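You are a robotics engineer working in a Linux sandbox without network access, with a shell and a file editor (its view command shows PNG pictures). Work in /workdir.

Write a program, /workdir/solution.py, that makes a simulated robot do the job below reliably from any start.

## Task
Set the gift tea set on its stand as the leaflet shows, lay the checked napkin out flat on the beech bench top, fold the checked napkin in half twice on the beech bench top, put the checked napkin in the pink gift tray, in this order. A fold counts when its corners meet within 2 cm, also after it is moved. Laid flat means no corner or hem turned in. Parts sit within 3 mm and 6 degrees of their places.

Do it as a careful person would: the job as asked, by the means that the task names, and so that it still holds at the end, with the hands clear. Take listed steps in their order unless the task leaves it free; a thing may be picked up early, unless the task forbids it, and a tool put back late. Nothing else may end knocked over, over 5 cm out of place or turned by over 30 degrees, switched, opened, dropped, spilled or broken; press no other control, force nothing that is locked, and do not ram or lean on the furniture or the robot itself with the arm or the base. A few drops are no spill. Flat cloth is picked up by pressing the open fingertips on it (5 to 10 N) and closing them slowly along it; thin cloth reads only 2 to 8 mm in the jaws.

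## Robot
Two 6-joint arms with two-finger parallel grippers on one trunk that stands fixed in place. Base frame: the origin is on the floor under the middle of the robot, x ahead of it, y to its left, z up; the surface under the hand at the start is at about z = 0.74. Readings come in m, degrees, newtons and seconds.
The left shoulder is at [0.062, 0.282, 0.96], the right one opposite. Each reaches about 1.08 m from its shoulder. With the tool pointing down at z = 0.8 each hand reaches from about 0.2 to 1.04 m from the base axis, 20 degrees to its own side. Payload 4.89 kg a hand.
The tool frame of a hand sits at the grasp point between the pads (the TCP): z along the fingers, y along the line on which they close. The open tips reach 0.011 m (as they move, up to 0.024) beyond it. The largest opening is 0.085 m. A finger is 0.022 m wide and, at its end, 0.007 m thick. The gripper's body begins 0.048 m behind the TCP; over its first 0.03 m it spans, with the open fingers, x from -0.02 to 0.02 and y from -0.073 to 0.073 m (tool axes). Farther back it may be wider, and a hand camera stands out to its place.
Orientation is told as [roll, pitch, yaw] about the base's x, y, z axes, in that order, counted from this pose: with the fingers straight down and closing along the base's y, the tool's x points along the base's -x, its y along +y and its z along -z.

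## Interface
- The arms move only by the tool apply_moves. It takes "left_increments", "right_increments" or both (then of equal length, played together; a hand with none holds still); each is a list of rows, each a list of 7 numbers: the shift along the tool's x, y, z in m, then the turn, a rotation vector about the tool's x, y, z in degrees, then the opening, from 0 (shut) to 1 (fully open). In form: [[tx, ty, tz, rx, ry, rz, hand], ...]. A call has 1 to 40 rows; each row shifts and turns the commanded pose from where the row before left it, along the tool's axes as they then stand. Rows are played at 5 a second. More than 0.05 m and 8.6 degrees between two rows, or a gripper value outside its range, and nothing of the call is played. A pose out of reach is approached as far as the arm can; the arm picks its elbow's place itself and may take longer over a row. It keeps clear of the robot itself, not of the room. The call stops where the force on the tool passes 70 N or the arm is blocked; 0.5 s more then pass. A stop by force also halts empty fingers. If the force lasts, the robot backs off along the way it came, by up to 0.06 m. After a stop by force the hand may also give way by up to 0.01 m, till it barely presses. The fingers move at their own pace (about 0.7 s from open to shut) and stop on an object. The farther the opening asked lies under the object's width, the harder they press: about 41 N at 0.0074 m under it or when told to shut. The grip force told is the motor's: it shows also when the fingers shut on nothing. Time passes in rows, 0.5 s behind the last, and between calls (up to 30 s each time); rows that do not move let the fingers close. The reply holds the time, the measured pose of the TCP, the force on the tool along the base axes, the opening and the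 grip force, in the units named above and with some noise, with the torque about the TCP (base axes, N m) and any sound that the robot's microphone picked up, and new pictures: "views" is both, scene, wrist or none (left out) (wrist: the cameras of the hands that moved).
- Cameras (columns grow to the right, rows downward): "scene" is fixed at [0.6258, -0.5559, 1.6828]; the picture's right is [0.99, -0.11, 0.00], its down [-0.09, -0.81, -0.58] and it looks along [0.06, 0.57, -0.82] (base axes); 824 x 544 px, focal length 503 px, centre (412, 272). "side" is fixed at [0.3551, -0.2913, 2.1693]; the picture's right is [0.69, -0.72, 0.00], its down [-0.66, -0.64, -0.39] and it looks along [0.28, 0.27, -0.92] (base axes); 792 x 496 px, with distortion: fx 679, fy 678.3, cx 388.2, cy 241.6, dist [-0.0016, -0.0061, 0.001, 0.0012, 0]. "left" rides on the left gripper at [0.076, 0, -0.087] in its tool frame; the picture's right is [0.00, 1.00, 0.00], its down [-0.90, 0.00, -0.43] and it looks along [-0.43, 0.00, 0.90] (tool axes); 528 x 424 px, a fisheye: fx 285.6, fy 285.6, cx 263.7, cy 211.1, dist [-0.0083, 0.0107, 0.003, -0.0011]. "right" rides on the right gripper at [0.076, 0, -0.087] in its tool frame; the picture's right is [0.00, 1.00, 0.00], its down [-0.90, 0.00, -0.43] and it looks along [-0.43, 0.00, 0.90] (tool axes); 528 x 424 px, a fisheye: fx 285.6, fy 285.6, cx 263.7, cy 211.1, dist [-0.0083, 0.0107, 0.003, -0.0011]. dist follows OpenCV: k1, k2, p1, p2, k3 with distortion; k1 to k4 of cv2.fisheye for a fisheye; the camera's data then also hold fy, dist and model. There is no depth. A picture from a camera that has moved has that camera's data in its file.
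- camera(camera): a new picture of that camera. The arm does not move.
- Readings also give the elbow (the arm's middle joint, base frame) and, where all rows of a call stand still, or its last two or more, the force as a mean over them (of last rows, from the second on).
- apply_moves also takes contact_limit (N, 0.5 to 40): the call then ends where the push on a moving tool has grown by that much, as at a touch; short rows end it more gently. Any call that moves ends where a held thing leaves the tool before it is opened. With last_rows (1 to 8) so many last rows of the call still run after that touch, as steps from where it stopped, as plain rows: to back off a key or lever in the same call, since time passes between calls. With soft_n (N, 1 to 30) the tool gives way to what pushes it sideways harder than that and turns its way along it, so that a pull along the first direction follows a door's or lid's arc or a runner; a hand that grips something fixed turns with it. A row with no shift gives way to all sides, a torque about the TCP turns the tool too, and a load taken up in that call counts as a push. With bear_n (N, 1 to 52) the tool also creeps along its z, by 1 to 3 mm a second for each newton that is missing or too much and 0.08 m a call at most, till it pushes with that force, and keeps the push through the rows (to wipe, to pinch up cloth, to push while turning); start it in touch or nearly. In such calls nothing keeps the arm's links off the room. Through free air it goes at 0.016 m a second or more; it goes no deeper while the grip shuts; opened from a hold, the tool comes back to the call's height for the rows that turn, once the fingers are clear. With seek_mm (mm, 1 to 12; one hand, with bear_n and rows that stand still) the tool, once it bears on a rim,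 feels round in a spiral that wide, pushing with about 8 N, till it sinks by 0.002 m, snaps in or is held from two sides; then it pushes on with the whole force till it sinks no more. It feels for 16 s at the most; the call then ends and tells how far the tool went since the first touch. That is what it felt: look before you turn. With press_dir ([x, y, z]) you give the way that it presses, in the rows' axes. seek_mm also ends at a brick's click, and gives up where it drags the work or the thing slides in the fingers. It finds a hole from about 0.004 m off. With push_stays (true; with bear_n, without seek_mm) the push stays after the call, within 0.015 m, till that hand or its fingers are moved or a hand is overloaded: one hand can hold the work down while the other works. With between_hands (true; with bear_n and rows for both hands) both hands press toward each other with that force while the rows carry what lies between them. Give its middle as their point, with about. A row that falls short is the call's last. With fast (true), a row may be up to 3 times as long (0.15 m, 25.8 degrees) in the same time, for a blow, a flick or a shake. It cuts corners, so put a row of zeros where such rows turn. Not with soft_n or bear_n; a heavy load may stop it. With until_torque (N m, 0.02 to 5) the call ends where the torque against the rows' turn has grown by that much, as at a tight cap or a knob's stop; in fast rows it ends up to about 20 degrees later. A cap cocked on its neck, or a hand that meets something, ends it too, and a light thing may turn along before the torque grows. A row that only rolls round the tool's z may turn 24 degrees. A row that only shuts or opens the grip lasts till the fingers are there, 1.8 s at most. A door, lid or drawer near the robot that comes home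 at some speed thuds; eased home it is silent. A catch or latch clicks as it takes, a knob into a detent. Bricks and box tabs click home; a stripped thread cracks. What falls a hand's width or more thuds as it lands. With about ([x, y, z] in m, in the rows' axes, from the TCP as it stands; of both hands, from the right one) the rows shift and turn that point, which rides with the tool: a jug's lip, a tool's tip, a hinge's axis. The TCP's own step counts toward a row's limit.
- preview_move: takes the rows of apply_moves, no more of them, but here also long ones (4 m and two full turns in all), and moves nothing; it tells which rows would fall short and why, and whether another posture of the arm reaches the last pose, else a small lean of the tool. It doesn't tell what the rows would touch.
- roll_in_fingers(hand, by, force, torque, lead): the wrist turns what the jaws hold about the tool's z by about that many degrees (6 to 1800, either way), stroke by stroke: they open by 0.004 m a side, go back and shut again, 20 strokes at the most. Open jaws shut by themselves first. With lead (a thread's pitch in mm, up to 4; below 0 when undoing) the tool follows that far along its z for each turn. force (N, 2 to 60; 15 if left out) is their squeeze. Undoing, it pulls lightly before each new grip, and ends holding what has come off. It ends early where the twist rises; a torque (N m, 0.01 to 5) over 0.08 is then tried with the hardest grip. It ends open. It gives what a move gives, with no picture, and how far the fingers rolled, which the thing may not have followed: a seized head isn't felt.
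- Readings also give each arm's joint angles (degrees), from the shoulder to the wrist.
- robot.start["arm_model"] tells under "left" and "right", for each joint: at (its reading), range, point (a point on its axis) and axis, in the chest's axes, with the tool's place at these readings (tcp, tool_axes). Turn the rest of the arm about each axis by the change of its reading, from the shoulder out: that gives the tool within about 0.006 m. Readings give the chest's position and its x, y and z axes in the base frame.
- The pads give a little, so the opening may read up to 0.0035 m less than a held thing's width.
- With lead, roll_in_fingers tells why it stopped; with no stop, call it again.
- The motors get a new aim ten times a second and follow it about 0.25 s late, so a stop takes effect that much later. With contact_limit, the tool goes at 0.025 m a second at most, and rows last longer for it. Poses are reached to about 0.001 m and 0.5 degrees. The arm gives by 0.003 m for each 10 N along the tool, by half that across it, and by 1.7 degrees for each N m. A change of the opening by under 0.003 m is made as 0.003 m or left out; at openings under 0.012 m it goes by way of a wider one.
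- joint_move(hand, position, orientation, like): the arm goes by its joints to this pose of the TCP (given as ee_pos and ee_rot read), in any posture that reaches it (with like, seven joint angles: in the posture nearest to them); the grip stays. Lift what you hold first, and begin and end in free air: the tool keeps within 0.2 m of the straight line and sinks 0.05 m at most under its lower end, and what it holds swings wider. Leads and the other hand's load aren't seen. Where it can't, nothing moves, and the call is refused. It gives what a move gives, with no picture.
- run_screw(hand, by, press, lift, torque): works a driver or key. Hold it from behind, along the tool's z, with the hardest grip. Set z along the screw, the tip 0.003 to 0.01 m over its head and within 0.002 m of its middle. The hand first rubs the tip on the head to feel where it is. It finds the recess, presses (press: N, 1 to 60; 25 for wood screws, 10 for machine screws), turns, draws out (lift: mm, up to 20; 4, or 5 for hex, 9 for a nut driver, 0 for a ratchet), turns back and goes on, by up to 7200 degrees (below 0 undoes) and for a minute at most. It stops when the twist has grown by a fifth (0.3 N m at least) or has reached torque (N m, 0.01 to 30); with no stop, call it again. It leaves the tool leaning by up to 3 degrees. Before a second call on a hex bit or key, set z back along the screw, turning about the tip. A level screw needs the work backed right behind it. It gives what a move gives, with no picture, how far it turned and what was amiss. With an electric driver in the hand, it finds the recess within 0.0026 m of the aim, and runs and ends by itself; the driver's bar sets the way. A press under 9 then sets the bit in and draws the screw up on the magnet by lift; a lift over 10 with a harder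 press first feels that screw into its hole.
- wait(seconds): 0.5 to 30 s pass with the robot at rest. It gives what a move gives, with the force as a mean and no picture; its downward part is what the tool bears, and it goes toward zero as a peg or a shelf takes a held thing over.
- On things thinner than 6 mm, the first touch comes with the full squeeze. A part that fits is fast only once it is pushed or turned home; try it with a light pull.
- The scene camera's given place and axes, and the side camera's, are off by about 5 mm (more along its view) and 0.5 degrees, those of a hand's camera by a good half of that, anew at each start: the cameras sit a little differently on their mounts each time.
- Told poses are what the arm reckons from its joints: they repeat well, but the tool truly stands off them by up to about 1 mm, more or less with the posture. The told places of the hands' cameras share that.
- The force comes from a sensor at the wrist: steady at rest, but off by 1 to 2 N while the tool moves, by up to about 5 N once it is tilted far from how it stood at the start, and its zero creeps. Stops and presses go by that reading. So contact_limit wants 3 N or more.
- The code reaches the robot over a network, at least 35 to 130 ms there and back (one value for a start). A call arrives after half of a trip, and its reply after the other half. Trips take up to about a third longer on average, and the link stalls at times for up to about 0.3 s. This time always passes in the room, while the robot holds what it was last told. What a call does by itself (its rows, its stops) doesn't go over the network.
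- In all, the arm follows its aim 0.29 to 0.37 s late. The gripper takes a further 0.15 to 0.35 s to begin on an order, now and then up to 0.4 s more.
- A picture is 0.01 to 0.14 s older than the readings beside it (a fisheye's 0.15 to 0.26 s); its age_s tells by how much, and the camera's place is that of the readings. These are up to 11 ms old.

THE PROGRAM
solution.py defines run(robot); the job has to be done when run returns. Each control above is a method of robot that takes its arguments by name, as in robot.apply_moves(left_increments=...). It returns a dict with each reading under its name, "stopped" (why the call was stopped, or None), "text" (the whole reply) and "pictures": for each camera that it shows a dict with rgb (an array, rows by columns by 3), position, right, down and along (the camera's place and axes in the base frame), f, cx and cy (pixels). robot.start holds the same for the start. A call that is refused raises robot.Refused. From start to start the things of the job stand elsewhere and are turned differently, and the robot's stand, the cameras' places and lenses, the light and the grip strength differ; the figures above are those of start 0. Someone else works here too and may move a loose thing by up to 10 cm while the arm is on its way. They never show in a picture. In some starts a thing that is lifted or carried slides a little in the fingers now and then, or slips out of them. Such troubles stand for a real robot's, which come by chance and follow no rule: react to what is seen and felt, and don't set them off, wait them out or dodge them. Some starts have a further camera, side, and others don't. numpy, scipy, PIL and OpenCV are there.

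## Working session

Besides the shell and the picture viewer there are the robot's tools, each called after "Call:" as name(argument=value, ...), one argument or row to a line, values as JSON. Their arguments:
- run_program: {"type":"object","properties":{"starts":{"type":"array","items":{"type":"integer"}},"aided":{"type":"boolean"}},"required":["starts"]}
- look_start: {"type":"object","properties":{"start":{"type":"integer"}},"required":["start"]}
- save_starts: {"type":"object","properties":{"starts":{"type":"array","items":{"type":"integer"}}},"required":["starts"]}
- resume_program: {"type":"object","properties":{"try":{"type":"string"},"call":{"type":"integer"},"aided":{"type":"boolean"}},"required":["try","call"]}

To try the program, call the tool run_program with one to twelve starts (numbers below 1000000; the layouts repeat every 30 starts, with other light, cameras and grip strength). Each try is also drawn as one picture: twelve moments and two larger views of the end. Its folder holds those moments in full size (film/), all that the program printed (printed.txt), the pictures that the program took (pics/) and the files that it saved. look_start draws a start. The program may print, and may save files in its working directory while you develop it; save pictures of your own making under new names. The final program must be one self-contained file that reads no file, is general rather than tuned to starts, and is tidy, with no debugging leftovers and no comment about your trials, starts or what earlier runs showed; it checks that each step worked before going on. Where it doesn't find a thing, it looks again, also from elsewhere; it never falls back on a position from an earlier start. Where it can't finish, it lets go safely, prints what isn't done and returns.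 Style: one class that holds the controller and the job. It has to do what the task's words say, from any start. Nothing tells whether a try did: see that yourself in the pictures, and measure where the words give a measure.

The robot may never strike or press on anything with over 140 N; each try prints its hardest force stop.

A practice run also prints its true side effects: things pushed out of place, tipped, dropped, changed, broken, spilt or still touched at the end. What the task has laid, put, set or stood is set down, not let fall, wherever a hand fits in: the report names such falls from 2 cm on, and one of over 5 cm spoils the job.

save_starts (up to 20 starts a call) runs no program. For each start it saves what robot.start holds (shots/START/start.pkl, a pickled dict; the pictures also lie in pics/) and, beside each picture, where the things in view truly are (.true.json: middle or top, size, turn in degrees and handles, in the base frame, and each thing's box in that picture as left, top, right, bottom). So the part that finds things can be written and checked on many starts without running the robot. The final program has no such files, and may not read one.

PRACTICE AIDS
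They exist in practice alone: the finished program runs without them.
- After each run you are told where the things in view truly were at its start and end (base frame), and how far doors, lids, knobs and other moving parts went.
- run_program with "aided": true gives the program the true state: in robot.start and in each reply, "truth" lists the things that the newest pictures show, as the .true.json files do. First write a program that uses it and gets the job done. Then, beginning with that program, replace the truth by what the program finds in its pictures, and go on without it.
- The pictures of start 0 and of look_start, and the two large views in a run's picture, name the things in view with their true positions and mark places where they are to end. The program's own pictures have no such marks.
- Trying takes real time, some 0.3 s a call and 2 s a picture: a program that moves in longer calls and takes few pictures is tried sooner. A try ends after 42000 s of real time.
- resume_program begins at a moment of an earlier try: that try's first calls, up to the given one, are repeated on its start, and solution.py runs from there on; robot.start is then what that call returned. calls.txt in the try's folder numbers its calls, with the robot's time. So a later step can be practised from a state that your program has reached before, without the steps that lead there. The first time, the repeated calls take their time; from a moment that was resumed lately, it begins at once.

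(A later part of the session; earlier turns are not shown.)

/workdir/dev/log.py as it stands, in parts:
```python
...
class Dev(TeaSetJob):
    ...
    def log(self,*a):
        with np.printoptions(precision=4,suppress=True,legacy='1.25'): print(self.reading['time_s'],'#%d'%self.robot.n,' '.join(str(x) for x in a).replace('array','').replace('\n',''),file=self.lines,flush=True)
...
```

Call:
run_program(
  starts=[0,3,19,25],
  aided=true,
)

```text
start 0: the program ran to its end; ended at 1126 s after 534 calls; force stops 0; side effects: ts tray was pushed out of place; picture: runs/026_start0/film.png
truly, at the start (base frame, m): tea set stand middle [0.565, 0.295, 0.747], turned -86.0 degrees; gift teapot middle [0.808, 0.175, 0.757], turned 9.0 degrees; coiled teapot lid middle [0.752, 0.293, 0.759], turned -90.0 degrees; gift teacup middle [0.757, 0.474, 0.756], turned 49.0 degrees; gift teacup middle [0.673, 0.411, 0.764], turned -32.0 degrees; gift teacup middle [0.68, 0.241, 0.764], turned -102.0 degrees; gift teacup middle [0.789, 0.416, 0.764], turned 83.0 degrees; checked napkin middle [0.654, 0.094, 0.761], its own corners [[0.59, 0.073, 0.74], [0.684, 0.013, 0.745], [0.765, 0.105, 0.741], [0.559, 0.181, 0.741]], 34% lying open; beech bench top top [0.83, 0.245, 0.74], turned -90.0 degrees; tray top [0.625, -0.258, 0.744], turned -87.0 degrees; pink gift tray middle [0.625, -0.258, 0.751], turned -87.0 degrees; board of tea things middle [0.72, 0.345, 0.746], turned -90.0 degrees
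truly, at the end (base frame, m): tea set stand middle [0.565, 0.295, 0.747], turned -86.0 degrees; gift teapot middle [0.84, 0.193, 0.756], turned 14.0 degrees; coiled teapot lid middle [0.752, 0.293, 0.759], turned -90.0 degrees; gift teacup middle [0.757, 0.474, 0.756], turned 49.0 degrees; gift teacup middle [0.673, 0.411, 0.764], turned -32.0 degrees; gift teacup middle [0.68, 0.241, 0.764], turned -102.0 degrees; gift teacup middle [0.789, 0.416, 0.764], turned 83.0 degrees; checked napkin middle [0.638, -0.032, 0.741], its own corners [[0.772, -0.181, 0.752], [0.489, -0.172, 0.741], [0.502, 0.118, 0.749], [0.784, 0.1, 0.741]], 99% lying open; beech bench top top [0.83, 0.245, 0.74], turned -90.0 degrees; tray top [1.007, -0.245, 0.744], turned -90.0 degrees; pink gift tray middle [1.007, -0.245, 0.751], turned -90.0 degrees; tea set leaflet middle [1.048, 0.221, 0.873], turned -77.0 degrees; board of tea things middle [0.72, 0.345, 0.746], turned -90.0 degrees
Trouble('the napkin could not be laid flat')

start 3: the program ran to its end; ended at 51 s after 24 calls; force stops 0; side effects: ts tray was pushed out of place; picture: runs/026_start3/film.png
truly, at the start (base frame, m): tea set stand middle [0.435, 0.298, 0.747], turned -100.0 degrees; gift teapot middle [0.568, 0.258, 0.777], turned 143.0 degrees; coiled teapot lid middle [0.67, 0.167, 0.752], turned -143.0 degrees; gift teacup middle [0.584, 0.383, 0.764], turned -90.0 degrees; gift teacup middle [0.584, 0.325, 0.764], turned -90.0 degrees; gift teacup middle [0.679, 0.24, 0.764], turned -71.0 degrees; gift teacup middle [0.556, 0.166, 0.756], turned -141.0 degrees; checked napkin middle [0.624, 0.056, 0.756], its own corners [[0.549, 0.047, 0.741], [0.661, -0.007, 0.741], [0.733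, 0.07, 0.741], [0.557, 0.153, 0.741]], 28% lying open; beech bench top top [0.73, 0.195, 0.74], turned -90.0 degrees; tray top [0.536, -0.187, 0.744], turned -66.0 degrees; board of tea things middle [0.62, 0.295, 0.746], turned -90.0 degrees; pink gift tray middle [0.536, -0.187, 0.751], turned -66.0 degrees; tea set leaflet middle [0.948, 0.191, 0.873], turned -86.0 degrees
truly, at the end (base frame, m): tea set stand middle [0.435, 0.298, 0.747], turned -100.0 degrees; gift teapot middle [0.569, 0.261, 0.777], turned 143.0 degrees; coiled teapot lid middle [0.67, 0.167, 0.752], turned -143.0 degrees; gift teacup middle [0.586, 0.386, 0.764], turned -91.0 degrees; gift teacup middle [0.585, 0.328, 0.764], turned -90.0 degrees; gift teacup middle [0.68, 0.242, 0.764], turned -72.0 degrees; gift teacup middle [0.552, 0.171, 0.756], turned -141.0 degrees; checked napkin middle [0.625, 0.056, 0.753], its own corners [[0.54, 0.04, 0.742], [0.662, -0.007, 0.741], [0.733, 0.07, 0.741], [0.55, 0.154, 0.741]], 30% lying open; beech bench top top [0.73, 0.195, 0.74], turned -90.0 degrees; tray top [0.904, -0.295, 0.744], turned -90.0 degrees; board of tea things middle [0.621, 0.299, 0.746], turned -91.0 degrees; tea set leaflet middle [0.948, 0.191, 0.873], turned -86.0 degrees; pink gift tray middle [0.904, -0.295, 0.751], turned -90.0 degrees
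Trouble('the left hand fell short of its place')

start 19: the program ran to its end; ended at 1262 s after 541 calls; force stops 0; side effects: ts tray was pushed out of place; picture: runs/026_start19/film.png
truly, at the start (base frame, m): tea set stand middle [0.37, 0.16, 0.747], turned -87.0 degrees; gift teapot middle [0.672, 0.07, 0.756], turned 71.0 degrees; coiled teapot lid middle [0.602, 0.143, 0.759], turned -90.0 degrees; gift teacup middle [0.601, 0.212, 0.764], turned -160.0 degrees; gift teacup middle [0.533, 0.206, 0.764], turned -1.0 degrees; gift teacup middle [0.651, 0.316, 0.758], turned -141.0 degrees; gift teacup middle [0.534, 0.142, 0.764], turned -44.0 degrees; checked napkin middle [0.527, -0.059, 0.76], its own corners [[0.471, -0.066, 0.741], [0.57, -0.075, 0.741], [0.639, -0.041, 0.741], [0.446, 0.038, 0.741]], 28% lying open; beech bench top top [0.68, 0.095, 0.74], turned -90.0 degrees; tray top [0.482, -0.384, 0.744], turned -82.0 degrees; board of tea things middle [0.57, 0.195, 0.746], turned -90.0 degrees; tea set leaflet middle [0.872, 0.0, 0.873], turned -104.0 degrees; pink gift tray middle [0.482, -0.384, 0.751], turned -82.0 degrees
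truly, at the end (base frame, m): tea set stand middle [0.37, 0.16, 0.747], turned -87.0 degrees; gift teapot middle [0.673, 0.071, 0.756], turned 78.0 degrees; coiled teapot lid middle [0.602, 0.143, 0.759], turned -90.0 degrees; gift teacup middle [0.601, 0.212, 0.764], turned -160.0 degrees; gift teacup middle [0.533, 0.206, 0.764], turned -1.0 degrees; gift teacup middle [0.651, 0.316, 0.758], turned -141.0 degrees; gift teacup middle [0.534, 0.142, 0.764], turned -44.0 degrees; checked napkin middle [0.496, -0.179, 0.742], its own corners [[0.638, -0.317, 0.741], [0.351, -0.315, 0.741], [0.355, -0.034, 0.741], [0.63, -0.056, 0.741]], 97% lying open; beech bench top top [0.68, 0.095, 0.74], turned -90.0 degrees; tray top [0.854, -0.394, 0.744], turned -90.0 degrees; tea set leaflet middle [0.872, 0.0, 0.873], turned -104.0 degrees; pink gift tray middle [0.854, -0.394, 0.751], turned -90.0 degrees; board of tea things middle [0.57, 0.195, 0.746], turned -90.0 degrees
Trouble('the napkin could not be laid flat')

start 25: the program ran to its end; ended at 1398 s after 580 calls; force stops 0; side effects: ts tray was pushed out of place; picture: runs/026_start25/film.png
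truly, at the start (base frame, m): tea set stand middle [0.497, 0.329, 0.747], turned -74.0 degrees; gift teapot middle [0.717, 0.409, 0.777], turned -6.0 degrees; coiled teapot lid middle [0.702, 0.343, 0.759], turned -90.0 degrees; gift teacup middle [0.733, 0.521, 0.758], turned -39.0 degrees; gift teacup middle [0.634, 0.425, 0.764], turned -90.0 degrees; gift teacup middle [0.634, 0.367, 0.764], turned -90.0 degrees; gift teacup middle [0.587, 0.485, 0.757], turned -62.0 degrees; checked napkin middle [0.652, 0.143, 0.757], its own corners [[0.586, 0.147, 0.741], [0.7, 0.094, 0.744], [0.76, 0.119, 0.741], [0.587, 0.24, 0.741]], 29% lying open; beech bench top top [0.78, 0.295, 0.74], turned -90.0 degrees; tray top [0.589, -0.106, 0.744], turned -98.0 degrees; pink gift tray middle [0.589, -0.106, 0.751], turned -98.0 degrees; board of tea things middle [0.67, 0.395, 0.746], turned -90.0 degrees
truly, at the end (base frame, m): tea set stand middle [0.497, 0.329, 0.747], turned -74.0 degrees; gift teapot middle [0.717, 0.409, 0.777], turned -6.0 degrees; coiled teapot lid middle [0.702, 0.343, 0.759], turned -90.0 degrees; gift teacup middle [0.733, 0.521, 0.758], turned -39.0 degrees; gift teacup middle [0.634, 0.425, 0.764], turned -90.0 degrees; gift teacup middle [0.634, 0.367, 0.764], turned -90.0 degrees; gift teacup middle [0.587, 0.485, 0.757], turned -62.0 degrees; checked napkin middle [0.6, -0.047, 0.742], its own corners [[0.741, 0.1, 0.741], [0.464, 0.077, 0.748], [0.457, -0.186, 0.741], [0.741, -0.173, 0.754]], 95% lying open; beech bench top top [0.78, 0.295, 0.74], turned -90.0 degrees; tray top [0.952, -0.196, 0.744], turned -90.0 degrees; pink gift tray middle [0.952, -0.196, 0.751], turned -90.0 degrees; board of tea things middle [0.67, 0.395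, 0.746], turned -90.0 degrees; tea set leaflet middle [0.997, 0.34, 0.873], turned -104.0 degrees; log house lawn middle [0.74, -0.195, 0.449], turned -90.0 degrees
Trouble('the napkin could not be laid flat')
```

```bash
cd /workdir; cat > lg.sh <<'EOF'
grep -vE "shoot?.*(overview|see_tray|pinch/)|offset|pinched" runs/$1/log.txt | sed -e "s/look\/see_napkin\///" -e "s/, 0.742 *\]/]/g" -e "s/  */ /g" -e "s/{'points'.*'lack'/lack/" -e "s/np.float64//g" | cut -c1-${2:-170}
EOF
for s in 0 3 19 25; do echo == $s; sh lg.sh 026_start$s; done
```

```text
== 0
2.1 #2 shot 0 left overview/survey/main 
2.1 #3 shot 1 right overview/survey/main 
5.0 #5 shot 2 left overview/survey/main 
5.0 #6 shot 3 right overview/survey/main 
11.9 #9 shot 4 right look/see_tray/slide_tray 
35.1 #17 shot 5 right look/see_tray/slide_tray 
39.0 #19 shot 6 left lay_out ([[590, 73, 0], [684, 13, 5], [765, 105, 1], [559, 181, 1]], 0.34)
39.0 #19 area 0.33319444444444446 lack: ([0.0725, 0.0266, 0.182 , 0.0026]), 'bay': 0.06355109482258514, 'sides': ([0.26 , 0.3973, 0.2509, 0.1801])}
39.0 #19 pair -0.6598265251803661 [(([0.7623, 0.1059]), 0.21), (([0.5894, 0.0037]), -0.01)]
44.0 #21 shot 7 left pinch/spread_by_pair/lay_out ([[590, 73, 0], [684, 13, 5], [765, 105, 1], [559, 181, 1]], 0.34)
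44.0 #22 shot 8 right pinch/spread_by_pair/lay_out ([[590, 73, 0], [684, 13, 5], [765, 105, 1], [559, 181, 1]], 0.34)
92.7 #54 gap 0.266974299729433 [-0.55 -0.75 -0.55 -0.45 -0.3 -0.55 -0.35 0. -0.1 -0.6 -0.7 0.15 0.05 -0.45] (90, 30, 45, 45) {'left': 1.0, 'right': 1.0}
106.4 #59 shot 9 left lay_out ([[724, -217, 1], [621, -123, 1], [782, 86, 13], [614, -104, 8]], 0.38)
106.4 #59 area 0.36173611111111115 lack: ([0.0005, 0.0062, 0.003 , 0.053 ]), 'bay': 0.10300562710684745, 'sides': ([0.1406, 0.1228, 0.2369, 0.3616])}
106.4 #59 pair 0.058644231566249136 [(([ 0.5939, -0.1179, 0.742 ]), 0.52), (([ 0.7825, -0.1992, 0.742 ]), -0.29)]
109.6 #61 shot 10 left pinch/spread_by_pair/lay_out ([[724, -217, 1], [621, -123, 1], [782, 86, 13], [614, -104, 8]], 0.38)
109.6 #62 shot 11 right pinch/spread_by_pair/lay_out ([[724, -217, 1], [621, -123, 1], [782, 86, 13], [614, -104, 8]], 0.38)
109.6 #62 TROUBLE the napkin is not where it was seen
117.0 #65 shot 12 right lay_out ([[724, -217, 1], [621, -123, 1], [782, 86, 13], [614, -104, 8]], 0.38)
117.0 #65 area 0.3590104166666667 lack: ([0.0005, 0.0053, 0.0023, 0.0562]), 'bay': 0.10216119786651112, 'sides': ([0.1462, 0.1211, 0.2353, 0.3665])}
117.0 #65 pair -0.1252793330787336 [(([0.7454, 0.1094]), -0.81), (([ 0.5923, -0.117 , 0.742 ]), 0.48)]
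121.5 #67 shot 13 left pinch/spread_by_pair/lay_out ([[724, -217, 1], [621, -123, 1], [782, 86, 13], [614, -104, 8]], 0.38)
121.5 #68 shot 14 right pinch/spread_by_pair/lay_out ([[724, -217, 1], [621, -123, 1], [782, 86, 13], [614, -104, 8]], 0.38)
143.2 #82 gap 0.254 [ 0.25 -0.35 -0.05 0.55 3.25] (90, 30, 45, 45) {'left': 1.0, 'right': -1.0}
156.7 #87 shot 15 left lay_out ([[538, -162, 1], [728, -146, 3], [806, 116, 12], [786, -156, 1]], 0.48)
156.7 #87 area 0.44973958333333336 lack: ([0.0118, 0.0459, 0.0017, 0.0007]), 'bay': 0.09931826352751245, 'sides': ([0.4382, 0.2608, 0.0662, 0.2313])}
156.7 #87 pair -0.3068301125039 [(([ 0.5378, -0.1593, 0.742 ]), 0.3), (([ 0.7636, -0.1715, 0.742 ]), -0.75)]
163.4 #89 shot 16 left pinch/spread_by_pair/lay_out ([[538, -162, 1], [728, -146, 3], [806, 116, 12], [786, -156, 1]], 0.48)
163.4 #90 shot 17 right pinch/spread_by_pair/lay_out ([[538, -162, 1], [728, -146, 3], [806, 116, 12], [786, -156, 1]], 0.48)
190.5 #104 gap 0.2221555823166555 [-0.75 -0.65 -0.5 0.05 3.45] (90, 30, 45, 45) {'left': 1.0, 'right': -1.0}
204.0 #109 shot 18 left lay_out ([[783, 69, 8], [776, -145, 2], [487, -145, 1], [502, 83, 1]], 0.84)
204.0 #109 area 0.8345312500000002 lack: ([0.0052, 0.0025, 0.0101, 0.0099]), 'bay': 0.0027887662117325133, 'sides': ([0.2572, 0.2949, 0.2583, 0.2863])}
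204.0 #109 pair 0.9126410305991898 [(([0.5027, 0.0818]), 0.21), (([ 0.4839, -0.167 , 0.742 ]), 0.19)]
208.4 #111 shot 19 left pinch/spread_by_pair/lay_out ([[783, 69, 8], [776, -145, 2], [487, -145, 1], [502, 83, 1]], 0.84)
208.4 #112 shot 20 right pinch/spread_by_pair/lay_out ([[783, 69, 8], [776, -145, 2], [487, -145, 1], [502, 83, 1]], 0.84)
226.5 #120 gap 0.2186198853050384 [-0.85 1.95] (90, 30, 45, 45) {'left': 1.0, 'right': -1.0}
239.9 #125 shot 21 left lay_out ([[506, 96, 4], [502, -122, 10], [788, -143, 3], [771, 69, 10]], 0.89)
239.9 #125 area 0.8644444444444446 lack: ([0.0077, 0.0107, 0.0063, 0.0196]), 'bay': 0.002530788381332139, 'sides': ([0.2665, 0.297 , 0.2645, 0.2915])}
239.9 #125 pair 0.5732224805187269 [(([0.5069, 0.0976]), 0.09), (([ 0.495 , -0.1501, 0.742 ]), 0.01)]
244.2 #127 shot 22 left pinch/spread_by_pair/lay_out ([[506, 96, 4], [502, -122, 10], [788, -143, 3], [771, 69, 10]], 0.89)
244.2 #128 shot 23 right pinch/spread_by_pair/lay_out ([[506, 96, 4], [502, -122, 10], [788, -143, 3], [771, 69, 10]], 0.89)
262.0 #136 gap 0.22064058229261055 [-0.6 1.65] (90, 30, 45, 45) {'left': 1.0, 'right': -1.0}
275.5 #141 shot 24 left lay_out ([[795, 75, 8], [792, -167, 1], [503, -148, 1], [508, 82, 1]], 0.87)
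275.5 #141 area 0.8513541666666667 lack: ([0.0057, 0.0021, 0.0066, 0.0082]), 'bay': 0.0027936899079354176, 'sides': ([0.2586, 0.2959, 0.2626, 0.2891])}
275.5 #141 pair 0.8794819518151759 [(([0.51 , 0.0822]), 0.06), (([ 0.504 , -0.1732, 0.742 ]), 0.38)]
280.1 #143 shot 25 left pinch/spread_by_pair/lay_out ([[795, 75, 8], [792, -167, 1], [503, -148, 1], [508, 82, 1]], 0.87)
280.1 #144 shot 26 right pinch/spread_by_pair/lay_out ([[795, 75, 8], [792, -167, 1], [503, -148, 1], [508, 82, 1]], 0.87)
298.2 #152 gap 0.2222589223461804 [-1.2 3.1] (90, 30, 45, 45) {'left': 1.0, 'right': -1.0}
311.8 #157 shot 27 left lay_out ([[501, 95, 5], [502, -136, 19], [781, -123, 6], [770, 73, 15]], 0.87)
311.8 #157 area 0.8602430555555556 lack: ([0.0066, 0.0087, 0.0166, 0.0197]), 'bay': 0.006244451925314621, 'sides': ([0.2677, 0.2958, 0.2648, 0.2911])}
311.8 #157 pair 0.5608283938339965 [(([0.5025, 0.0978]), 0.1), (([ 0.4956, -0.1558, 0.742 ]), 0.14)]
316.3 #159 shot 28 left pinch/spread_by_pair/lay_out ([[501, 95, 5], [502, -136, 19], [781, -123, 6], [770, 73, 15]], 0.87)
316.3 #160 shot 29 right pinch/spread_by_pair/lay_out ([[501, 95, 5], [502, -136, 19], [781, -123, 6], [770, 73, 15]], 0.87)
336.8 #170 gap 0.23017920167000303 [-0.9 1. 6.5] (90, 30, 45, 45) {'left': 1.0, 'right': -1.0}
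350.2 #175 shot 30 left lay_out ([[796, 70, 5], [789, -169, 1], [501, -136, 3], [507, 86, 1]], 0.88)
350.2 #175 area 0.8563715277777779 lack: ([0.0058, 0.0038, 0.0071, 0.0118]), 'bay': 0.0030100010343399736, 'sides': ([0.2574, 0.2943, 0.2676, 0.2916])}
350.2 #175 pair 0.848081165692371 [(([0.508 , 0.0861]), 0.05), (([ 0.497 , -0.1599, 0.742 ]), 0.26)]
354.4 #177 shot 31 left pinch/spread_by_pair/lay_out ([[796, 70, 5], [789, -169, 1], [501, -136, 3], [507, 86, 1]], 0.88)
354.4 #178 shot 32 right pinch/spread_by_pair/lay_out ([[796, 70, 5], [789, -169, 1], [501, -136, 3], [507, 86, 1]], 0.88)
374.5 #188 gap 0.22625848114792993 [-0.45 1.05 3.85] (90, 30, 45, 45) {'left': 1.0, 'right': -1.0}
388.0 #193 shot 33 left lay_out ([[503, 93, 6], [500, -136, 12], [786, -121, 12], [773, 73, 14]], 0.88)
388.0 #193 area 0.8598090277777779 lack: ([0.0069, 0.0076, 0.0141, 0.0207]), 'bay': 0.007118785844371804, 'sides': ([0.2667, 0.2963, 0.263 , 0.2935])}
388.0 #193 pair 1.0056159876590989 [(([0.5047, 0.0969]), 0.16), (([ 0.4966, -0.1555, 0.742 ]), 0.26)]
392.2 #195 shot 34 left pinch/spread_by_pair/lay_out ([[503, 93, 6], [500, -136, 12], [786, -121, 12], [773, 73, 14]], 0.88)
392.2 #196 shot 35 right pinch/spread_by_pair/lay_out ([[503, 93, 6], [500, -136, 12], [786, -121, 12], [773, 73, 14]], 0.88)
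410.0 #204 gap 0.22491881726406374 [-0.35 2.75] (90, 30, 45, 45) {'left': 1.0, 'right': -1.0}
423.5 #209 shot 36 left lay_out ([[791, 80, 5], [795, -168, 1], [506, -139, 1], [502, 72, 1]], 0.88)
423.5 #209 area 0.8532812500000001 lack: ([0.006 , 0.0071, 0.002 , 0.0089]), 'bay': 0.0025038295373020747, 'sides': ([0.2923, 0.2518, 0.296 , 0.2686])}
423.5 #209 pair 0.7735532178563943 [(([0.5039, 0.0724]), 0.1), (([ 0.5037, -0.1718, 0.742 ]), 0.12)]
427.9 #211 shot 37 left pinch/spread_by_pair/lay_out ([[791, 80, 5], [795, -168, 1], [506, -139, 1], [502, 72, 1]], 0.88)
427.9 #212 shot 38 right pinch/spread_by_pair/lay_out ([[791, 80, 5], [795, -168, 1], [506, -139, 1], [502, 72, 1]], 0.88)
445.8 #220 gap 0.21506680710881365 [-0.25 4.25] (90, 30, 45, 45) {'left': 1.0, 'right': -1.0}
459.2 #225 shot 39 left lay_out ([[509, 88, 3], [505, -143, 17], [788, -128, 4], [780, 58, 14]], 0.86)
459.2 #225 area 0.8480208333333333 lack: ([0.006 , 0.0177, 0.0035, 0.0217]), 'bay': 0.0092534081194506, 'sides': ([0.2775, 0.2947, 0.2468, 0.2952])}
459.2 #225 pair 0.7596522227497937 [(([0.5101, 0.0904]), 0.21), (([ 0.4992, -0.1632, 0.742 ]), 0.01)]
463.4 #227 shot 40 left pinch/spread_by_pair/lay_out ([[509, 88, 3], [505, -143, 17], [788, -128, 4], [780, 58, 14]], 0.86)
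463.4 #228 shot 41 right pinch/spread_by_pair/lay_out ([[509, 88, 3], [505, -143, 17], [788, -128, 4], [780, 58, 14]], 0.86)
481.3 #236 gap 0.2249581561211148 [-0.2 2.75] (90, 30, 45, 45) {'left': 1.0, 'right': -1.0}
494.8 #241 shot 42 left lay_out ([[787, 74, 5], [795, -167, 1], [503, -157, 1], [497, 65, 1]], 0.87)
494.8 #241 area 0.8505902777777778 lack: ([0.0073, 0.0079, 0.0026, 0.0071]), 'bay': 0.004592126545689586, 'sides': ([0.2923, 0.2568, 0.2964, 0.2618])}
494.8 #241 pair 1.0371235858627605 [(([0.499 , 0.0659]), 0.31), (([ 0.5045, -0.1811, 0.742 ]), 0.21)]
499.2 #243 shot 43 left pinch/spread_by_pair/lay_out ([[787, 74, 5], [795, -167, 1], [503, -157, 1], [497, 65, 1]], 0.87)
499.2 #244 shot 44 right pinch/spread_by_pair/lay_out ([[787, 74, 5], [795, -167, 1], [503, -157, 1], [497, 65, 1]], 0.87)
519.5 #254 gap 0.22630904704113447 [-0.15 1.3 5.25] (90, 30, 45, 45) {'left': 1.0, 'right': -1.0}
532.9 #259 shot 45 left lay_out ([[506, 97, 1], [505, -133, 18], [789, -124, 10], [775, 75, 13]], 0.88)
532.9 #259 area 0.860451388888889 lack: ([0.0075, 0.0091, 0.0166, 0.0198]), 'bay': 0.006389466885209805, 'sides': ([0.268 , 0.2972, 0.2633, 0.292 ])}
532.9 #259 pair 0.4400775388593824 [(([0.507 , 0.0989]), 0.05), (([ 0.4977, -0.1529, 0.742 ]), -0.04)]
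537.1 #261 shot 46 left pinch/spread_by_pair/lay_out ([[506, 97, 1], [505, -133, 18], [789, -124, 10], [775, 75, 13]], 0.88)
537.1 #262 shot 47 right pinch/spread_by_pair/lay_out ([[506, 97, 1], [505, -133, 18], [789, -124, 10], [775, 75, 13]], 0.88)
555.1 #270 gap 0.2245769179599525 [-0.7 1.65] (90, 30, 45, 45) {'left': 1.0, 'right': -1.0}
568.6 #275 shot 48 left lay_out ([[786, 78, 5], [796, -165, 1], [507, -147, 1], [496, 66, 1]], 0.87)
568.6 #275 area 0.8457465277777778 lack: ([0.0074, 0.0065, 0.0034, 0.0075]), 'bay': 0.004499481475856885, 'sides': ([0.29 , 0.252 , 0.2965, 0.2652])}
568.6 #275 pair 0.47977032119062246 [(([0.4986, 0.0671]), 0.18), (([ 0.5057, -0.1759, 0.742 ]), -0.04)]
573.0 #277 shot 49 left pinch/spread_by_pair/lay_out ([[786, 78, 5], [796, -165, 1], [507, -147, 1], [496, 66, 1]], 0.87)
573.0 #278 shot 50 right pinch/spread_by_pair/lay_out ([[786, 78, 5], [796, -165, 1], [507, -147, 1], [496, 66, 1]], 0.87)
591.3 #286 gap 0.2127720254776545 [0.1 2.95] (90, 30, 45, 45) {'left': 1.0, 'right': -1.0}
604.8 #291 shot 51 left lay_out ([[508, 86, 1], [506, -145, 18], [785, -130, 4], [779, 56, 12]], 0.86)
604.8 #291 area 0.8463715277777779 lack: ([0.0089, 0.016 , 0.0061, 0.0221]), 'bay': 0.008796499021521952, 'sides': ([0.2776, 0.2939, 0.2489, 0.2951])}
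604.8 #291 pair 0.7441371106290936 [(([0.5083, 0.0855]), 0.22), (([ 0.4978, -0.1655, 0.742 ]), 0.07)]
609.0 #293 shot 52 left pinch/spread_by_pair/lay_out ([[508, 86, 1], [506, -145, 18], [785, -130, 4], [779, 56, 12]], 0.86)
609.0 #294 shot 53 right pinch/spread_by_pair/lay_out ([[508, 86, 1], [506, -145, 18], [785, -130, 4], [779, 56, 12]], 0.86)
629.3 #304 gap 0.23272916574007424 [-0.35 0.2 5.25] (90, 30, 45, 45) {'left': 1.0, 'right': -1.0}
642.8 #309 shot 54 left lay_out ([[783, 86, 9], [799, -163, 1], [509, -141, 1], [498, 63, 1]], 0.87)
642.8 #309 area 0.8486284722222224 lack: ([0.004 , 0.0078, 0.0036, 0.007 ]), 'bay': 0.006236456830072826, 'sides': ([0.2925, 0.2499, 0.2957, 0.2674])}
642.8 #309 pair 0.724133460330346 [(([0.5006, 0.064 ]), 0.1), (([ 0.507 , -0.1762, 0.742 ]), 0.07)]
647.2 #311 shot 55 left pinch/spread_by_pair/lay_out ([[783, 86, 9], [799, -163, 1], [509, -141, 1], [498, 63, 1]], 0.87)
647.2 #312 shot 56 right pinch/spread_by_pair/lay_out ([[783, 86, 9], [799, -163, 1], [509, -141, 1], [498, 63, 1]], 0.87)
664.8 #320 gap 0.2107612825860753 [-0.1 3.2] (90, 30, 45, 45) {'left': 1.0, 'right': -1.0}
678.3 #325 shot 57 left lay_out ([[502, 86, 1], [505, -150, 16], [789, -121, 4], [773, 62, 13]], 0.88)
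678.3 #325 area 0.8515972222222223 lack: ([0.0059, 0.0183, 0.0059, 0.0199]), 'bay': 0.009674469754685538, 'sides': ([0.2794, 0.2966, 0.2462, 0.2943])}
678.3 #325 pair 0.822625469985891 [(([0.5032, 0.0864]), 0.2), (([ 0.5001, -0.1689, 0.742 ]), 0.2)]
682.5 #327 shot 58 left pinch/spread_by_pair/lay_out ([[502, 86, 1], [505, -150, 16], [789, -121, 4], [773, 62, 13]], 0.88)
682.5 #328 shot 59 right pinch/spread_by_pair/lay_out ([[502, 86, 1], [505, -150, 16], [789, -121, 4], [773, 62, 13]], 0.88)
702.9 #338 gap 0.2352092890760072 [-0.5 0.45 3.1 ] (90, 30, 45, 45) {'left': 1.0, 'right': -1.0}
716.4 #343 shot 60 left lay_out ([[785, 88, 11], [794, -162, 1], [504, -131, 1], [502, 82, 1]], 0.86)
716.4 #343 area 0.8495486111111112 lack: ([0.0066, 0.0069, 0.002 , 0.0016]), 'bay': 0.0022105258110710607, 'sides': ([0.2931, 0.2523, 0.2905, 0.2676])}
716.4 #343 pair 0.7231760650058792 [(([0.5039, 0.083 ]), -0.0), (([ 0.4998, -0.162 , 0.742 ]), 0.29)]
720.7 #345 shot 61 left pinch/spread_by_pair/lay_out ([[785, 88, 11], [794, -162, 1], [504, -131, 1], [502, 82, 1]], 0.86)
720.7 #346 shot 62 right pinch/spread_by_pair/lay_out ([[785, 88, 11], [794, -162, 1], [504, -131, 1], [502, 82, 1]], 0.86)
738.8 #354 gap 0.21200605785509705 [-0.3 4.55] (90, 30, 45, 45) {'left': 1.0, 'right': -1.0}
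752.3 #359 shot 63 left lay_out ([[504, 90, 1], [500, -147, 7], [785, -121, 3], [772, 65, 14]], 0.88)
752.3 #359 area 0.8521701388888889 lack: ([0.0078, 0.0074, 0.0137, 0.0213]), 'bay': 0.009411726450436583, 'sides': ([0.2705, 0.2906, 0.2586, 0.2969])}
752.3 #359 pair 0.8227485501125189 [(([0.5054, 0.0912]), 0.09), (([ 0.4983, -0.1662, 0.742 ]), 0.43)]
756.8 #361 shot 64 left pinch/spread_by_pair/lay_out ([[504, 90, 1], [500, -147, 7], [785, -121, 3], [772, 65, 14]], 0.88)
756.8 #362 shot 65 right pinch/spread_by_pair/lay_out ([[504, 90, 1], [500, -147, 7], [785, -121, 3], [772, 65, 14]], 0.88)
779.5 #374 gap 0.2400060041547736 [-1.2 -0.4 -0.45 1.15] (90, 30, 45, 45) {'left': 1.0, 'right': -1.0}
793.0 #379 shot 66 left lay_out ([[780, 83, 11], [788, -168, 1], [498, -124, 1], [493, 82, 1]], 0.88)
793.0 #379 area 0.8549305555555556 lack: ([0.005 , 0.0072, 0.0018, 0.0049]), 'bay': 0.0018426631978125246, 'sides': ([0.2927, 0.249 , 0.2939, 0.273 ])}
793.0 #379 pair 0.626019333850962 [(([0.4966, 0.0837]), -0.02), (([ 0.4928, -0.1593, 0.742 ]), 0.3)]
797.4 #381 shot 67 left pinch/spread_by_pair/lay_out ([[780, 83, 11], [788, -168, 1], [498, -124, 1], [493, 82, 1]], 0.88)
797.4 #382 shot 68 right pinch/spread_by_pair/lay_out ([[780, 83, 11], [788, -168, 1], [498, -124, 1], [493, 82, 1]], 0.88)
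815.5 #390 gap 0.21006722623431198 [0.95 6.4 ] (90, 30, 45, 45) {'left': 1.0, 'right': -1.0}
829.0 #395 shot 69 left lay_out ([[505, 76, 1], [501, -157, 5], [787, -129, 3], [777, 51, 12]], 0.85)
< truncated lines 136-322 >
...1 lack: ([0.0418, 0.0421, 0.0007, 0.0415]), 'bay': 0.045972797196446674, 'sides': ([0.2536, 0.186 , 0.0917, 0.231 ])}
40.3 #19 pair -0.3963192514017608 [(([0.7564, 0.1199]), 0.14), (([0.5755, 0.0757]), 0.25)]
46.7 #21 shot 7 left pinch/spread_by_pair/lay_out ([[586, 147, 1], [700, 94, 4], [760, 119, 1], [587, 240, 1]], 0.29)
46.7 #22 shot 8 right pinch/spread_by_pair/lay_out ([[586, 147, 1], [700, 94, 4], [760, 119, 1], [587, 240, 1]], 0.29)
57.3 #25 TROUBLE a pinch came up empty
67.4 #29 shot 9 left lay_out ([[588, 148, 1], [698, 82, 2], [761, 122, 1], [578, 249, 1]], 0.33)
67.4 #29 area 0.324375 lack: ([0.0164, 0.0215, 0.0449, 0.0014]), 'bay': 0.05308125242258484, 'sides': ([0.2088, 0.2459, 0.1996, 0.0984])}
70.9 #30 draw [0.7631 0.12 0.742 ] -0.07657307117079121
76.1 #32 shot 10 right pinch/draw_out/lay_out ([[588, 148, 1], [698, 82, 2], [761, 122, 1], [578, 249, 1]], 0.33)
102.9 #40 shot 11 right lay_out ([[585, 35, 1], [633, -46, 8], [579, -237, 14], [608, 16, 2]], 0.34)
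102.9 #40 area 0.3337152777777778 lack: ([0.0762, 0.0612, 0.4155, 0.0022]), 'bay': 0.06966691827713033, 'sides': ([0.4009, 0.3583, 0.6805, 0.1948])}
102.9 #40 pair -0.06682990431907848 [(([0.5438, 0.0448]), 0.22), (([ 0.5766, -0.2414, 0.742 ]), -0.23)]
107.2 #42 shot 12 left pinch/spread_by_pair/lay_out ([[585, 35, 1], [633, -46, 8], [579, -237, 14], [608, 16, 2]], 0.34)
107.2 #43 shot 13 right pinch/spread_by_pair/lay_out ([[585, 35, 1], [633, -46, 8], [579, -237, 14], [608, 16, 2]], 0.34)
139.2 #61 gap 0.27 [-0.05 0.3 0.15 0.2 0.25 0.35 0.6 ] (90, 30, 45, 45) {'left': 1.0, 'right': -1.0}
152.8 #66 shot 14 left lay_out ([[647, 153, 1], [493, -16, 12], [731, -176, 1], [597, 39, 1]], 0.55)
152.8 #66 area 0.5373784722222222 lack: ([0.1176, 0.016 , 0.0338, 0.0007]), 'bay': 0.13260680500533698, 'sides': ([0.3942, 0.3185, 0.211 , 0.2576])}
152.8 #66 pair -0.010594794433738647 [(([0.6457, 0.1533]), -0.75), (([ 0.4933, -0.0178, 0.742 ]), 0.34)]
157.8 #68 shot 15 left pinch/spread_by_pair/lay_out ([[647, 153, 1], [493, -16, 12], [731, -176, 1], [597, 39, 1]], 0.55)
157.8 #69 shot 16 right pinch/spread_by_pair/lay_out ([[647, 153, 1], [493, -16, 12], [731, -176, 1], [597, 39, 1]], 0.55)
179.7 #79 gap 0.2092952291554401 [-0.15 0.85 3.75] (90, 30, 45, 45) {'left': 1.0, 'right': -1.0}
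193.3 #84 shot 17 left lay_out ([[698, 37, 2], [725, -135, 14], [450, -134, 13], [464, 150, 2]], 0.9)
193.3 #84 area 0.8867881944444445 lack: ([0.0393, 0.0045, 0.0186, 0.0164]), 'bay': 0.07485806202618601, 'sides': ([0.3307, 0.2963, 0.2383, 0.3016])}
193.3 #84 pair 0.8652359998776968 [(([0.4641, 0.1491]), 0.17), (([ 0.4494, -0.1372, 0.742 ]), 0.22)]
197.9 #86 shot 18 left pinch/spread_by_pair/lay_out ([[698, 37, 2], [725, -135, 14], [450, -134, 13], [464, 150, 2]], 0.9)
197.9 #87 shot 19 right pinch/spread_by_pair/lay_out ([[698, 37, 2], [725, -135, 14], [450, -134, 13], [464, 150, 2]], 0.9)
217.7 #99 gap 0.24600000000000002 [-0.05 0.35 0.05 1.4 ] (90, 30, 45, 45) {'left': 1.0, 'right': -1.0}
231.3 #104 shot 20 left lay_out ([[449, 134, 4], [446, -146, 11], [732, -157, 1], [719, 108, 14]], 0.99)
231.3 #104 area 0.9590451388888891 lack: ([0.0074, 0.0086, 0.006 , 0.0221]), 'bay': 0.004678236402386822, 'sides': ([0.2946, 0.2901, 0.2937, 0.2987])}
288.4 #124 shot 21 right lay_out ([[454, 128, 4], [444, -148, 4], [727, -158, 1], [737, 121, 4]], 0.98)
288.4 #124 area 0.9557986111111111 lack: ([0.0127, 0.0101, 0.0123, 0.0088]), 'bay': 0.0060545058675962665, 'sides': ([0.293 , 0.292 , 0.2954, 0.2966])}
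340.6 #143 shot 22 right lay_out ([[454, 125, 4], [443, -152, 5], [727, -159, 1], [734, 116, 1]], 0.99)
340.6 #143 area 0.9597395833333334 lack: ([0.013 , 0.0082, 0.0133, 0.0133]), 'bay': 0.0065214781700583474, 'sides': ([0.2933, 0.2907, 0.297 , 0.2982])}
394.4 #162 shot 23 right lay_out ([[454, 124, 4], [444, -153, 5], [726, -160, 1], [734, 115, 1]], 0.99)
394.4 #162 area 0.9576215277777779 lack: ([0.0122, 0.0092, 0.0143, 0.0129]), 'bay': 0.00552318363580348, 'sides': ([0.2934, 0.2912, 0.2964, 0.2971])}
394.4 #162 pair 0.380561071642326 [(([0.4538, 0.1236]), 0.05), (([ 0.4461, -0.1544, 0.742 ]), -0.11)]
400.9 #164 shot 24 left pinch/spread_by_pair/lay_out ([[454, 124, 4], [444, -153, 5], [726, -160, 1], [734, 115, 1]], 0.99)
400.9 #165 shot 25 right pinch/spread_by_pair/lay_out ([[454, 124, 4], [444, -153, 5], [726, -160, 1], [734, 115, 1]], 0.99)
426.9 #179 gap 0.254 [-0.2 0.3 0.4 1.05 4.15] (90, 30, 45, 45) {'left': 1.0, 'right': -1.0}
440.5 #184 shot 26 left lay_out ([[734, 127, 1], [721, -143, 11], [455, -166, 9], [451, 110, 9]], 0.98)
440.5 #184 area 0.9526215277777778 lack: ([0.0027, 0.0115, 0.009 , 0.0303]), 'bay': 0.012606552592779431, 'sides': ([0.2908, 0.2955, 0.2966, 0.2929])}
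440.5 #184 pair 0.4315701817212498 [(([0.4497, 0.1113]), 0.04), (([ 0.4551, -0.1681, 0.742 ]), -0.05)]
445.0 #186 shot 27 left pinch/spread_by_pair/lay_out ([[734, 127, 1], [721, -143, 11], [455, -166, 9], [451, 110, 9]], 0.98)
445.0 #187 shot 28 right pinch/spread_by_pair/lay_out ([[734, 127, 1], [721, -143, 11], [455, -166, 9], [451, 110, 9]], 0.98)
468.5 #199 gap 0.24600000000000002 [0.05 0.4 0.5 2.6 ] (90, 30, 45, 45) {'left': 1.0, 'right': -1.0}
482.2 #204 shot 29 left lay_out ([[454, 147, 1], [454, -129, 10], [732, -155, 1], [735, 118, 6]], 0.98)
482.2 #204 area 0.9619791666666667 lack: ([0.0039, 0.0176, 0.0072, 0.0207]), 'bay': 0.0072604539084557395, 'sides': ([0.2956, 0.2939, 0.296 , 0.2948])}
516.8 #218 shot 30 left lay_out ([[455, 148, 1], [448, -134, 7], [729, -155, 1], [742, 125, 1]], 0.99)
516.8 #218 area 0.9610243055555555 lack: ([0.0034, 0.0128, 0.0224, 0.0131]), 'bay': 0.006625896258815113, 'sides': ([0.2961, 0.2936, 0.2962, 0.2946])}
559.6 #233 shot 31 left lay_out ([[459, 149, 1], [452, -133, 7], [731, -153, 1], [743, 123, 1]], 0.99)
559.6 #233 area 0.9584548611111112 lack: ([0.0038, 0.0115, 0.0213, 0.0186]), 'bay': 0.006996705652902034, 'sides': ([0.295 , 0.2941, 0.2973, 0.2949])}
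596.7 #247 shot 32 left lay_out ([[460, 148, 1], [454, -134, 7], [734, -152, 1], [746, 127, 7]], 0.99)
596.7 #247 area 0.9625000000000001 lack: ([0.0038, 0.0127, 0.0237, 0.0123]), 'bay': 0.005277051673924119, 'sides': ([0.2953, 0.2943, 0.2969, 0.2948])}
596.7 #247 pair 0.4380623305977662 [(([0.4595, 0.1471]), 0.16), (([ 0.4537, -0.1352, 0.742 ]), -0.27)]
601.2 #249 shot 33 left pinch/spread_by_pair/lay_out ([[460, 148, 1], [454, -134, 7], [734, -152, 1], [746, 127, 7]], 0.99)
601.2 #250 shot 34 right pinch/spread_by_pair/lay_out ([[460, 148, 1], [454, -134, 7], [734, -152, 1], [746, 127, 7]], 0.99)
630.0 #266 gap 0.262 [0.05 0.2 0.5 0.85 1.4 4.65] (90, 30, 45, 45) {'left': 1.0, 'right': -1.0}
643.6 #271 shot 35 left lay_out ([[732, 114, 11], [718, -151, 11], [452, -175, 2], [452, 105, 4]], 0.98)
643.6 #271 area 0.9512847222222223 lack: ([0.0033, 0.0133, 0.0092, 0.0293]), 'bay': 0.013516586873945276, 'sides': ([0.2922, 0.2969, 0.2938, 0.2932])}
643.6 #271 pair 0.11118899928161538 [(([0.7331, 0.1184]), 0.16), (([0.452 , 0.1045]), -0.25)]
654.9 #274 shot 36 left pinch/spread_by_pair/lay_out ([[732, 114, 11], [718, -151, 11], [452, -175, 2], [452, 105, 4]], 0.98)
654.9 #275 shot 37 right pinch/spread_by_pair/lay_out ([[732, 114, 11], [718, -151, 11], [452, -175, 2], [452, 105, 4]], 0.98)
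687.5 #293 gap 0.27 [-0.05 0.4 0.65 0.25 1. 1.15 1.85] (90, 30, 45, 45) {'left': -1.0, 'right': 1.0}
701.1 #298 shot 38 right lay_out ([[721, 116, 1], [445, 71, 10], [462, -204, 1], [736, -164, 7]], 0.98)
701.1 #298 area 0.9580729166666667 lack: ([0.0008, 0.0159, 0.011 , 0.0171]), 'bay': 0.004778075328258667, 'sides': ([0.2936, 0.2957, 0.2965, 0.2911])}
750.8 #316 shot 39 left lay_out ([[701, 124, 1], [430, 94, 10], [441, -183, 1], [726, -154, 1]], 0.99)
750.8 #316 area 0.9637673611111112 lack: ([0.0133, 0.0153, 0.01 , 0.0084]), 'bay': 0.015776210494302428, 'sides': ([0.2956, 0.2975, 0.2951, 0.2931])}
750.8 #316 pair -0.03195954422638303 [(([0.4266, 0.1003]), -0.15), (([ 0.452 , -0.1931, 0.742 ]), -0.26)]
758.0 #318 shot 40 left pinch/spread_by_pair/lay_out ([[701, 124, 1], [430, 94, 10], [441, -183, 1], [726, -154, 1]], 0.99)
758.0 #319 shot 41 right pinch/spread_by_pair/lay_out ([[701, 124, 1], [430, 94, 10], [441, -183, 1], [726, -154, 1]], 0.99)
784.0 #333 gap 0.254 [0. 0.4 0.9 1.5 2.75] (90, 30, 45, 45) {'left': 1.0, 'right': -1.0}
797.6 #338 shot 42 left lay_out ([[461, 130, 7], [728, 110, 12], [742, -139, 16], [465, -154, 3]], 0.96)
797.6 #338 area 0.9408854166666667 lack: ([0.0318, 0.0105, 0.0085, 0.0035]), 'bay': 0.01079870928822878, 'sides': ([0.2953, 0.2983, 0.286 , 0.2897])}
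845.6 #356 shot 43 left lay_out ([[479, 142, 7], [749, 128, 1], [757, -137, 11], [478, -140, 4]], 0.97)
845.6 #356 area 0.9571875 lack: ([0.0172, 0.0097, 0.0089, 0.0091]), 'bay': 0.0035510462475812723, 'sides': ([0.2948, 0.2962, 0.2908, 0.2932])}
901.4 #376 shot 44 right lay_out ([[494, 157, 9], [764, 143, 1], [772, -124, 8], [487, -123, 4]], 0.97)
901.4 #376 area 0.9572569444444446 lack: ([0.0107, 0.0079, 0.0095, 0.0151]), 'bay': 0.0032076442795765385, 'sides': ([0.2958, 0.2933, 0.2938, 0.293 ])}
959.5 #396 shot 45 left lay_out ([[510, 172, 11], [778, 156, 1], [785, -111, 7], [506, -107, 2]], 0.99)
959.5 #396 area 0.9597743055555557 lack: ([0.0101, 0.0119, 0.0106, 0.0164]), 'bay': 0.0019432578787695685, 'sides': ([0.2958, 0.2937, 0.2956, 0.2929])}
959.5 #396 pair -0.4834122235642777 [(([0.4971, 0.1161]), -0.94), (([ 0.5053, -0.1052, 0.742 ]), -0.05)]
964.2 #398 shot 46 left pinch/spread_by_pair/lay_out ([[510, 172, 11], [778, 156, 1], [785, -111, 7], [506, -107, 2]], 0.99)
964.2 #399 shot 47 right pinch/spread_by_pair/lay_out ([[510, 172, 11], [778, 156, 1], [785, -111, 7], [506, -107, 2]], 0.99)
982.2 #407 gap 0.2133162942487841 [2.9 7.9] (90, 30, 45, 45) {'left': 1.0, 'right': -1.0}
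995.9 #412 shot 48 left lay_out ([[733, 135, 14], [464, 128, 12], [456, -146, 1], [732, -133, 16]], 0.95)
995.9 #412 area 0.9370312500000001 lack: ([0.0035, 0.0126, 0.0094, 0.0176]), 'bay': 0.005310578591893341, 'sides': ([0.277 , 0.2958, 0.2946, 0.2964])}
995.9 #412 pair 0.30906765870805153 [(([0.464 , 0.1366]), -0.08), (([ 0.4565, -0.1454, 0.742 ]), -0.03)]
1000.4 #414 shot 49 left pinch/spread_by_pair/lay_out ([[733, 135, 14], [464, 128, 12], [456, -146, 1], [732, -133, 16]], 0.95)
1000.4 #415 shot 50 right pinch/spread_by_pair/lay_out ([[733, 135, 14], [464, 128, 12], [456, -146, 1], [732, -133, 16]], 0.95)
1026.1 #429 gap 0.254 [0.1 0.6 0.9 1.25 2.25] (90, 30, 45, 45) {'left': 1.0, 'right': -1.0}
1040.0 #434 shot 51 left lay_out ([[473, 146, 10], [734, 97, 11], [727, -159, 13], [450, -130, 1]], 0.97)
1040.0 #434 area 0.941059027777778 lack: ([0.0082, 0.0155, 0.0061, 0.0306]), 'bay': 0.014304172637735008, 'sides': ([0.2958, 0.2903, 0.2936, 0.2904])}
1040.0 #434 pair -0.5408510498112137 [(([0.4692, 0.1479]), -0.06), (([ 0.4483, -0.0441, 0.742 ]), -0.99)]
1047.6 #436 shot 52 left pinch/spread_by_pair/lay_out ([[473, 146, 10], [734, 97, 11], [727, -159, 13], [450, -130, 1]], 0.97)
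1047.6 #437 shot 53 right pinch/spread_by_pair/lay_out ([[473, 146, 10], [734, 97, 11], [727, -159, 13], [450, -130, 1]], 0.97)
1065.9 #445 gap 0.18386869324335517 [0.7 3.9] (90, 30, 45, 45) {'left': 1.0, 'right': 1.0}
1079.7 #450 shot 54 left lay_out ([[729, 87, 8], [461, 58, 10], [439, -144, 1], [718, -188, 15]], 0.85)
1079.7 #450 area 0.8321354166666667 lack: ([0.012 , 0.004 , 0.0169, 0.0067]), 'bay': 0.01901349493259713, 'sides': ([0.2315, 0.2919, 0.3003, 0.282 ])}
1079.7 #450 pair -0.33002048433772285 [(([0.4605, 0.0683]), -0.19), (([ 0.4412, -0.1463, 0.742 ]), -0.73)]
1085.3 #452 shot 55 left pinch/spread_by_pair/lay_out ([[729, 87, 8], [461, 58, 10], [439, -144, 1], [718, -188, 15]], 0.85)
1085.3 #453 shot 56 right pinch/spread_by_pair/lay_out ([[729, 87, 8], [461, 58, 10], [439, -144, 1], [718, -188, 15]], 0.85)
1105.9 #463 gap 0.20113001503271796 [0.05 0.6 3.05] (90, 30, 45, 45) {'left': 1.0, 'right': -1.0}
1119.6 #468 shot 57 left lay_out ([[471, 116, 11], [733, 75, 11], [736, -124, 14], [462, -162, 1]], 0.89)
1119.6 #468 area 0.8688020833333335 lack: ([0.0087, 0.0268, 0.0132, 0.0308]), 'bay': 0.05104770763987991, 'sides': ([0.309 , 0.2908, 0.2472, 0.2907])}
1119.6 #468 pair 0.011426223323056262 [(([0.4665, 0.1174]), -0.07), (([ 0.462 , -0.1612, 0.742 ]), -0.25)]
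1123.9 #470 shot 58 left pinch/spread_by_pair/lay_out ([[471, 116, 11], [733, 75, 11], [736, -124, 14], [462, -162, 1]], 0.89)
1123.9 #471 shot 59 right pinch/spread_by_pair/lay_out ([[471, 116, 11], [733, 75, 11], [736, -124, 14], [462, -162, 1]], 0.89)
1150.2 #485 gap 0.254 [0.6 0.5 0.55 1.2 5.4 ] (90, 30, 45, 45) {'left': 1.0, 'right': -1.0}
1164.0 #490 shot 60 left lay_out ([[738, 113, 1], [463, 89, 10], [458, -175, 1], [732, -159, 17]], 0.95)
1164.0 #490 area 0.9480208333333334 lack: ([0.0073, 0.0147, 0.0111, 0.0162]), 'bay': 0.0027640381376274658, 'sides': ([0.2893, 0.2932, 0.2938, 0.2951])}
1211.1 #508 shot 61 left lay_out ([[738, 109, 1], [458, 97, 7], [462, -176, 1], [745, -167, 1]], 0.96)
1211.1 #508 area 0.9438194444444444 lack: ([0.0112, 0.0108, 0.0218, 0.0135]), 'bay': 0.004864620762912252, 'sides': ([0.2878, 0.293 , 0.2917, 0.299 ])}
1267.0 #528 shot 62 right lay_out ([[736, 108, 1], [458, 99, 6], [463, -174, 1], [744, -166, 1]], 0.95)
1267.0 #528 area 0.9450868055555557 lack: ([0.0124, 0.0117, 0.0148, 0.014 ]), 'bay': 0.005254507428770261, 'sides': ([0.2892, 0.2949, 0.2913, 0.2965])}
1325.8 #548 shot 63 right lay_out ([[744, 100, 1], [467, 88, 7], [472, -185, 1], [750, -171, 1]], 0.96)
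1325.8 #548 area 0.9457465277777779 lack: ([0.0131, 0.0119, 0.0134, 0.0201]), 'bay': 0.008848113575253173, 'sides': ([0.289 , 0.2945, 0.2927, 0.2978])}
1325.8 #548 pair 0.2728201687555462 [(([0.4668, 0.0869]), -0.1), (([ 0.4735, -0.1856, 0.742 ]), -0.14)]
1330.1 #550 shot 64 left pinch/spread_by_pair/lay_out ([[744, 100, 1], [467, 88, 7], [472, -185, 1], [750, -171, 1]], 0.96)
1330.1 #551 shot 65 right pinch/spread_by_pair/lay_out ([[744, 100, 1], [467, 88, 7], [472, -185, 1], [750, -171, 1]], 0.96)
1351.1 #561 gap 0.23800000000000002 [0.4 0.55 2.55] (90, 30, 45, 45) {'left': 1.0, 'right': -1.0}
1364.7 #566 shot 66 left lay_out ([[466, 123, 11], [725, 94, 11], [740, -155, 13], [463, -155, 1]], 0.96)
1364.7 #566 area 0.9383854166666667 lack: ([0.0299, 0.01 , 0.0155, 0.0064]), 'bay': 0.013125175552118182, 'sides': ([0.2904, 0.2977, 0.2917, 0.2895])}
1364.7 #566 pair -0.3907741233942975 [(([0.4605, 0.1232]), 0.03), (([ 0.4533, -0.1158, 0.742 ]), -0.93)]
1368.8 #568 shot 67 left pinch/spread_by_pair/lay_out ([[466, 123, 11], [725, 94, 11], [740, -155, 13], [463, -155, 1]], 0.96)
1368.8 #569 shot 68 right pinch/spread_by_pair/lay_out ([[466, 123, 11], [725, 94, 11], [740, -155, 13], [463, -155, 1]], 0.96)
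1387.8 #577 gap 0.22822072843321908 [0.95 4.6 ] (90, 30, 45, 45) {'left': 1.0, 'right': -1.0}
1398.2 #580 Traceback (most recent call last): File "solution.py", line 1084, in run try: main(j) ~~~~^^^ File "solution.py", line 1090, in main P=j.lay_out(); j.log('fla
```

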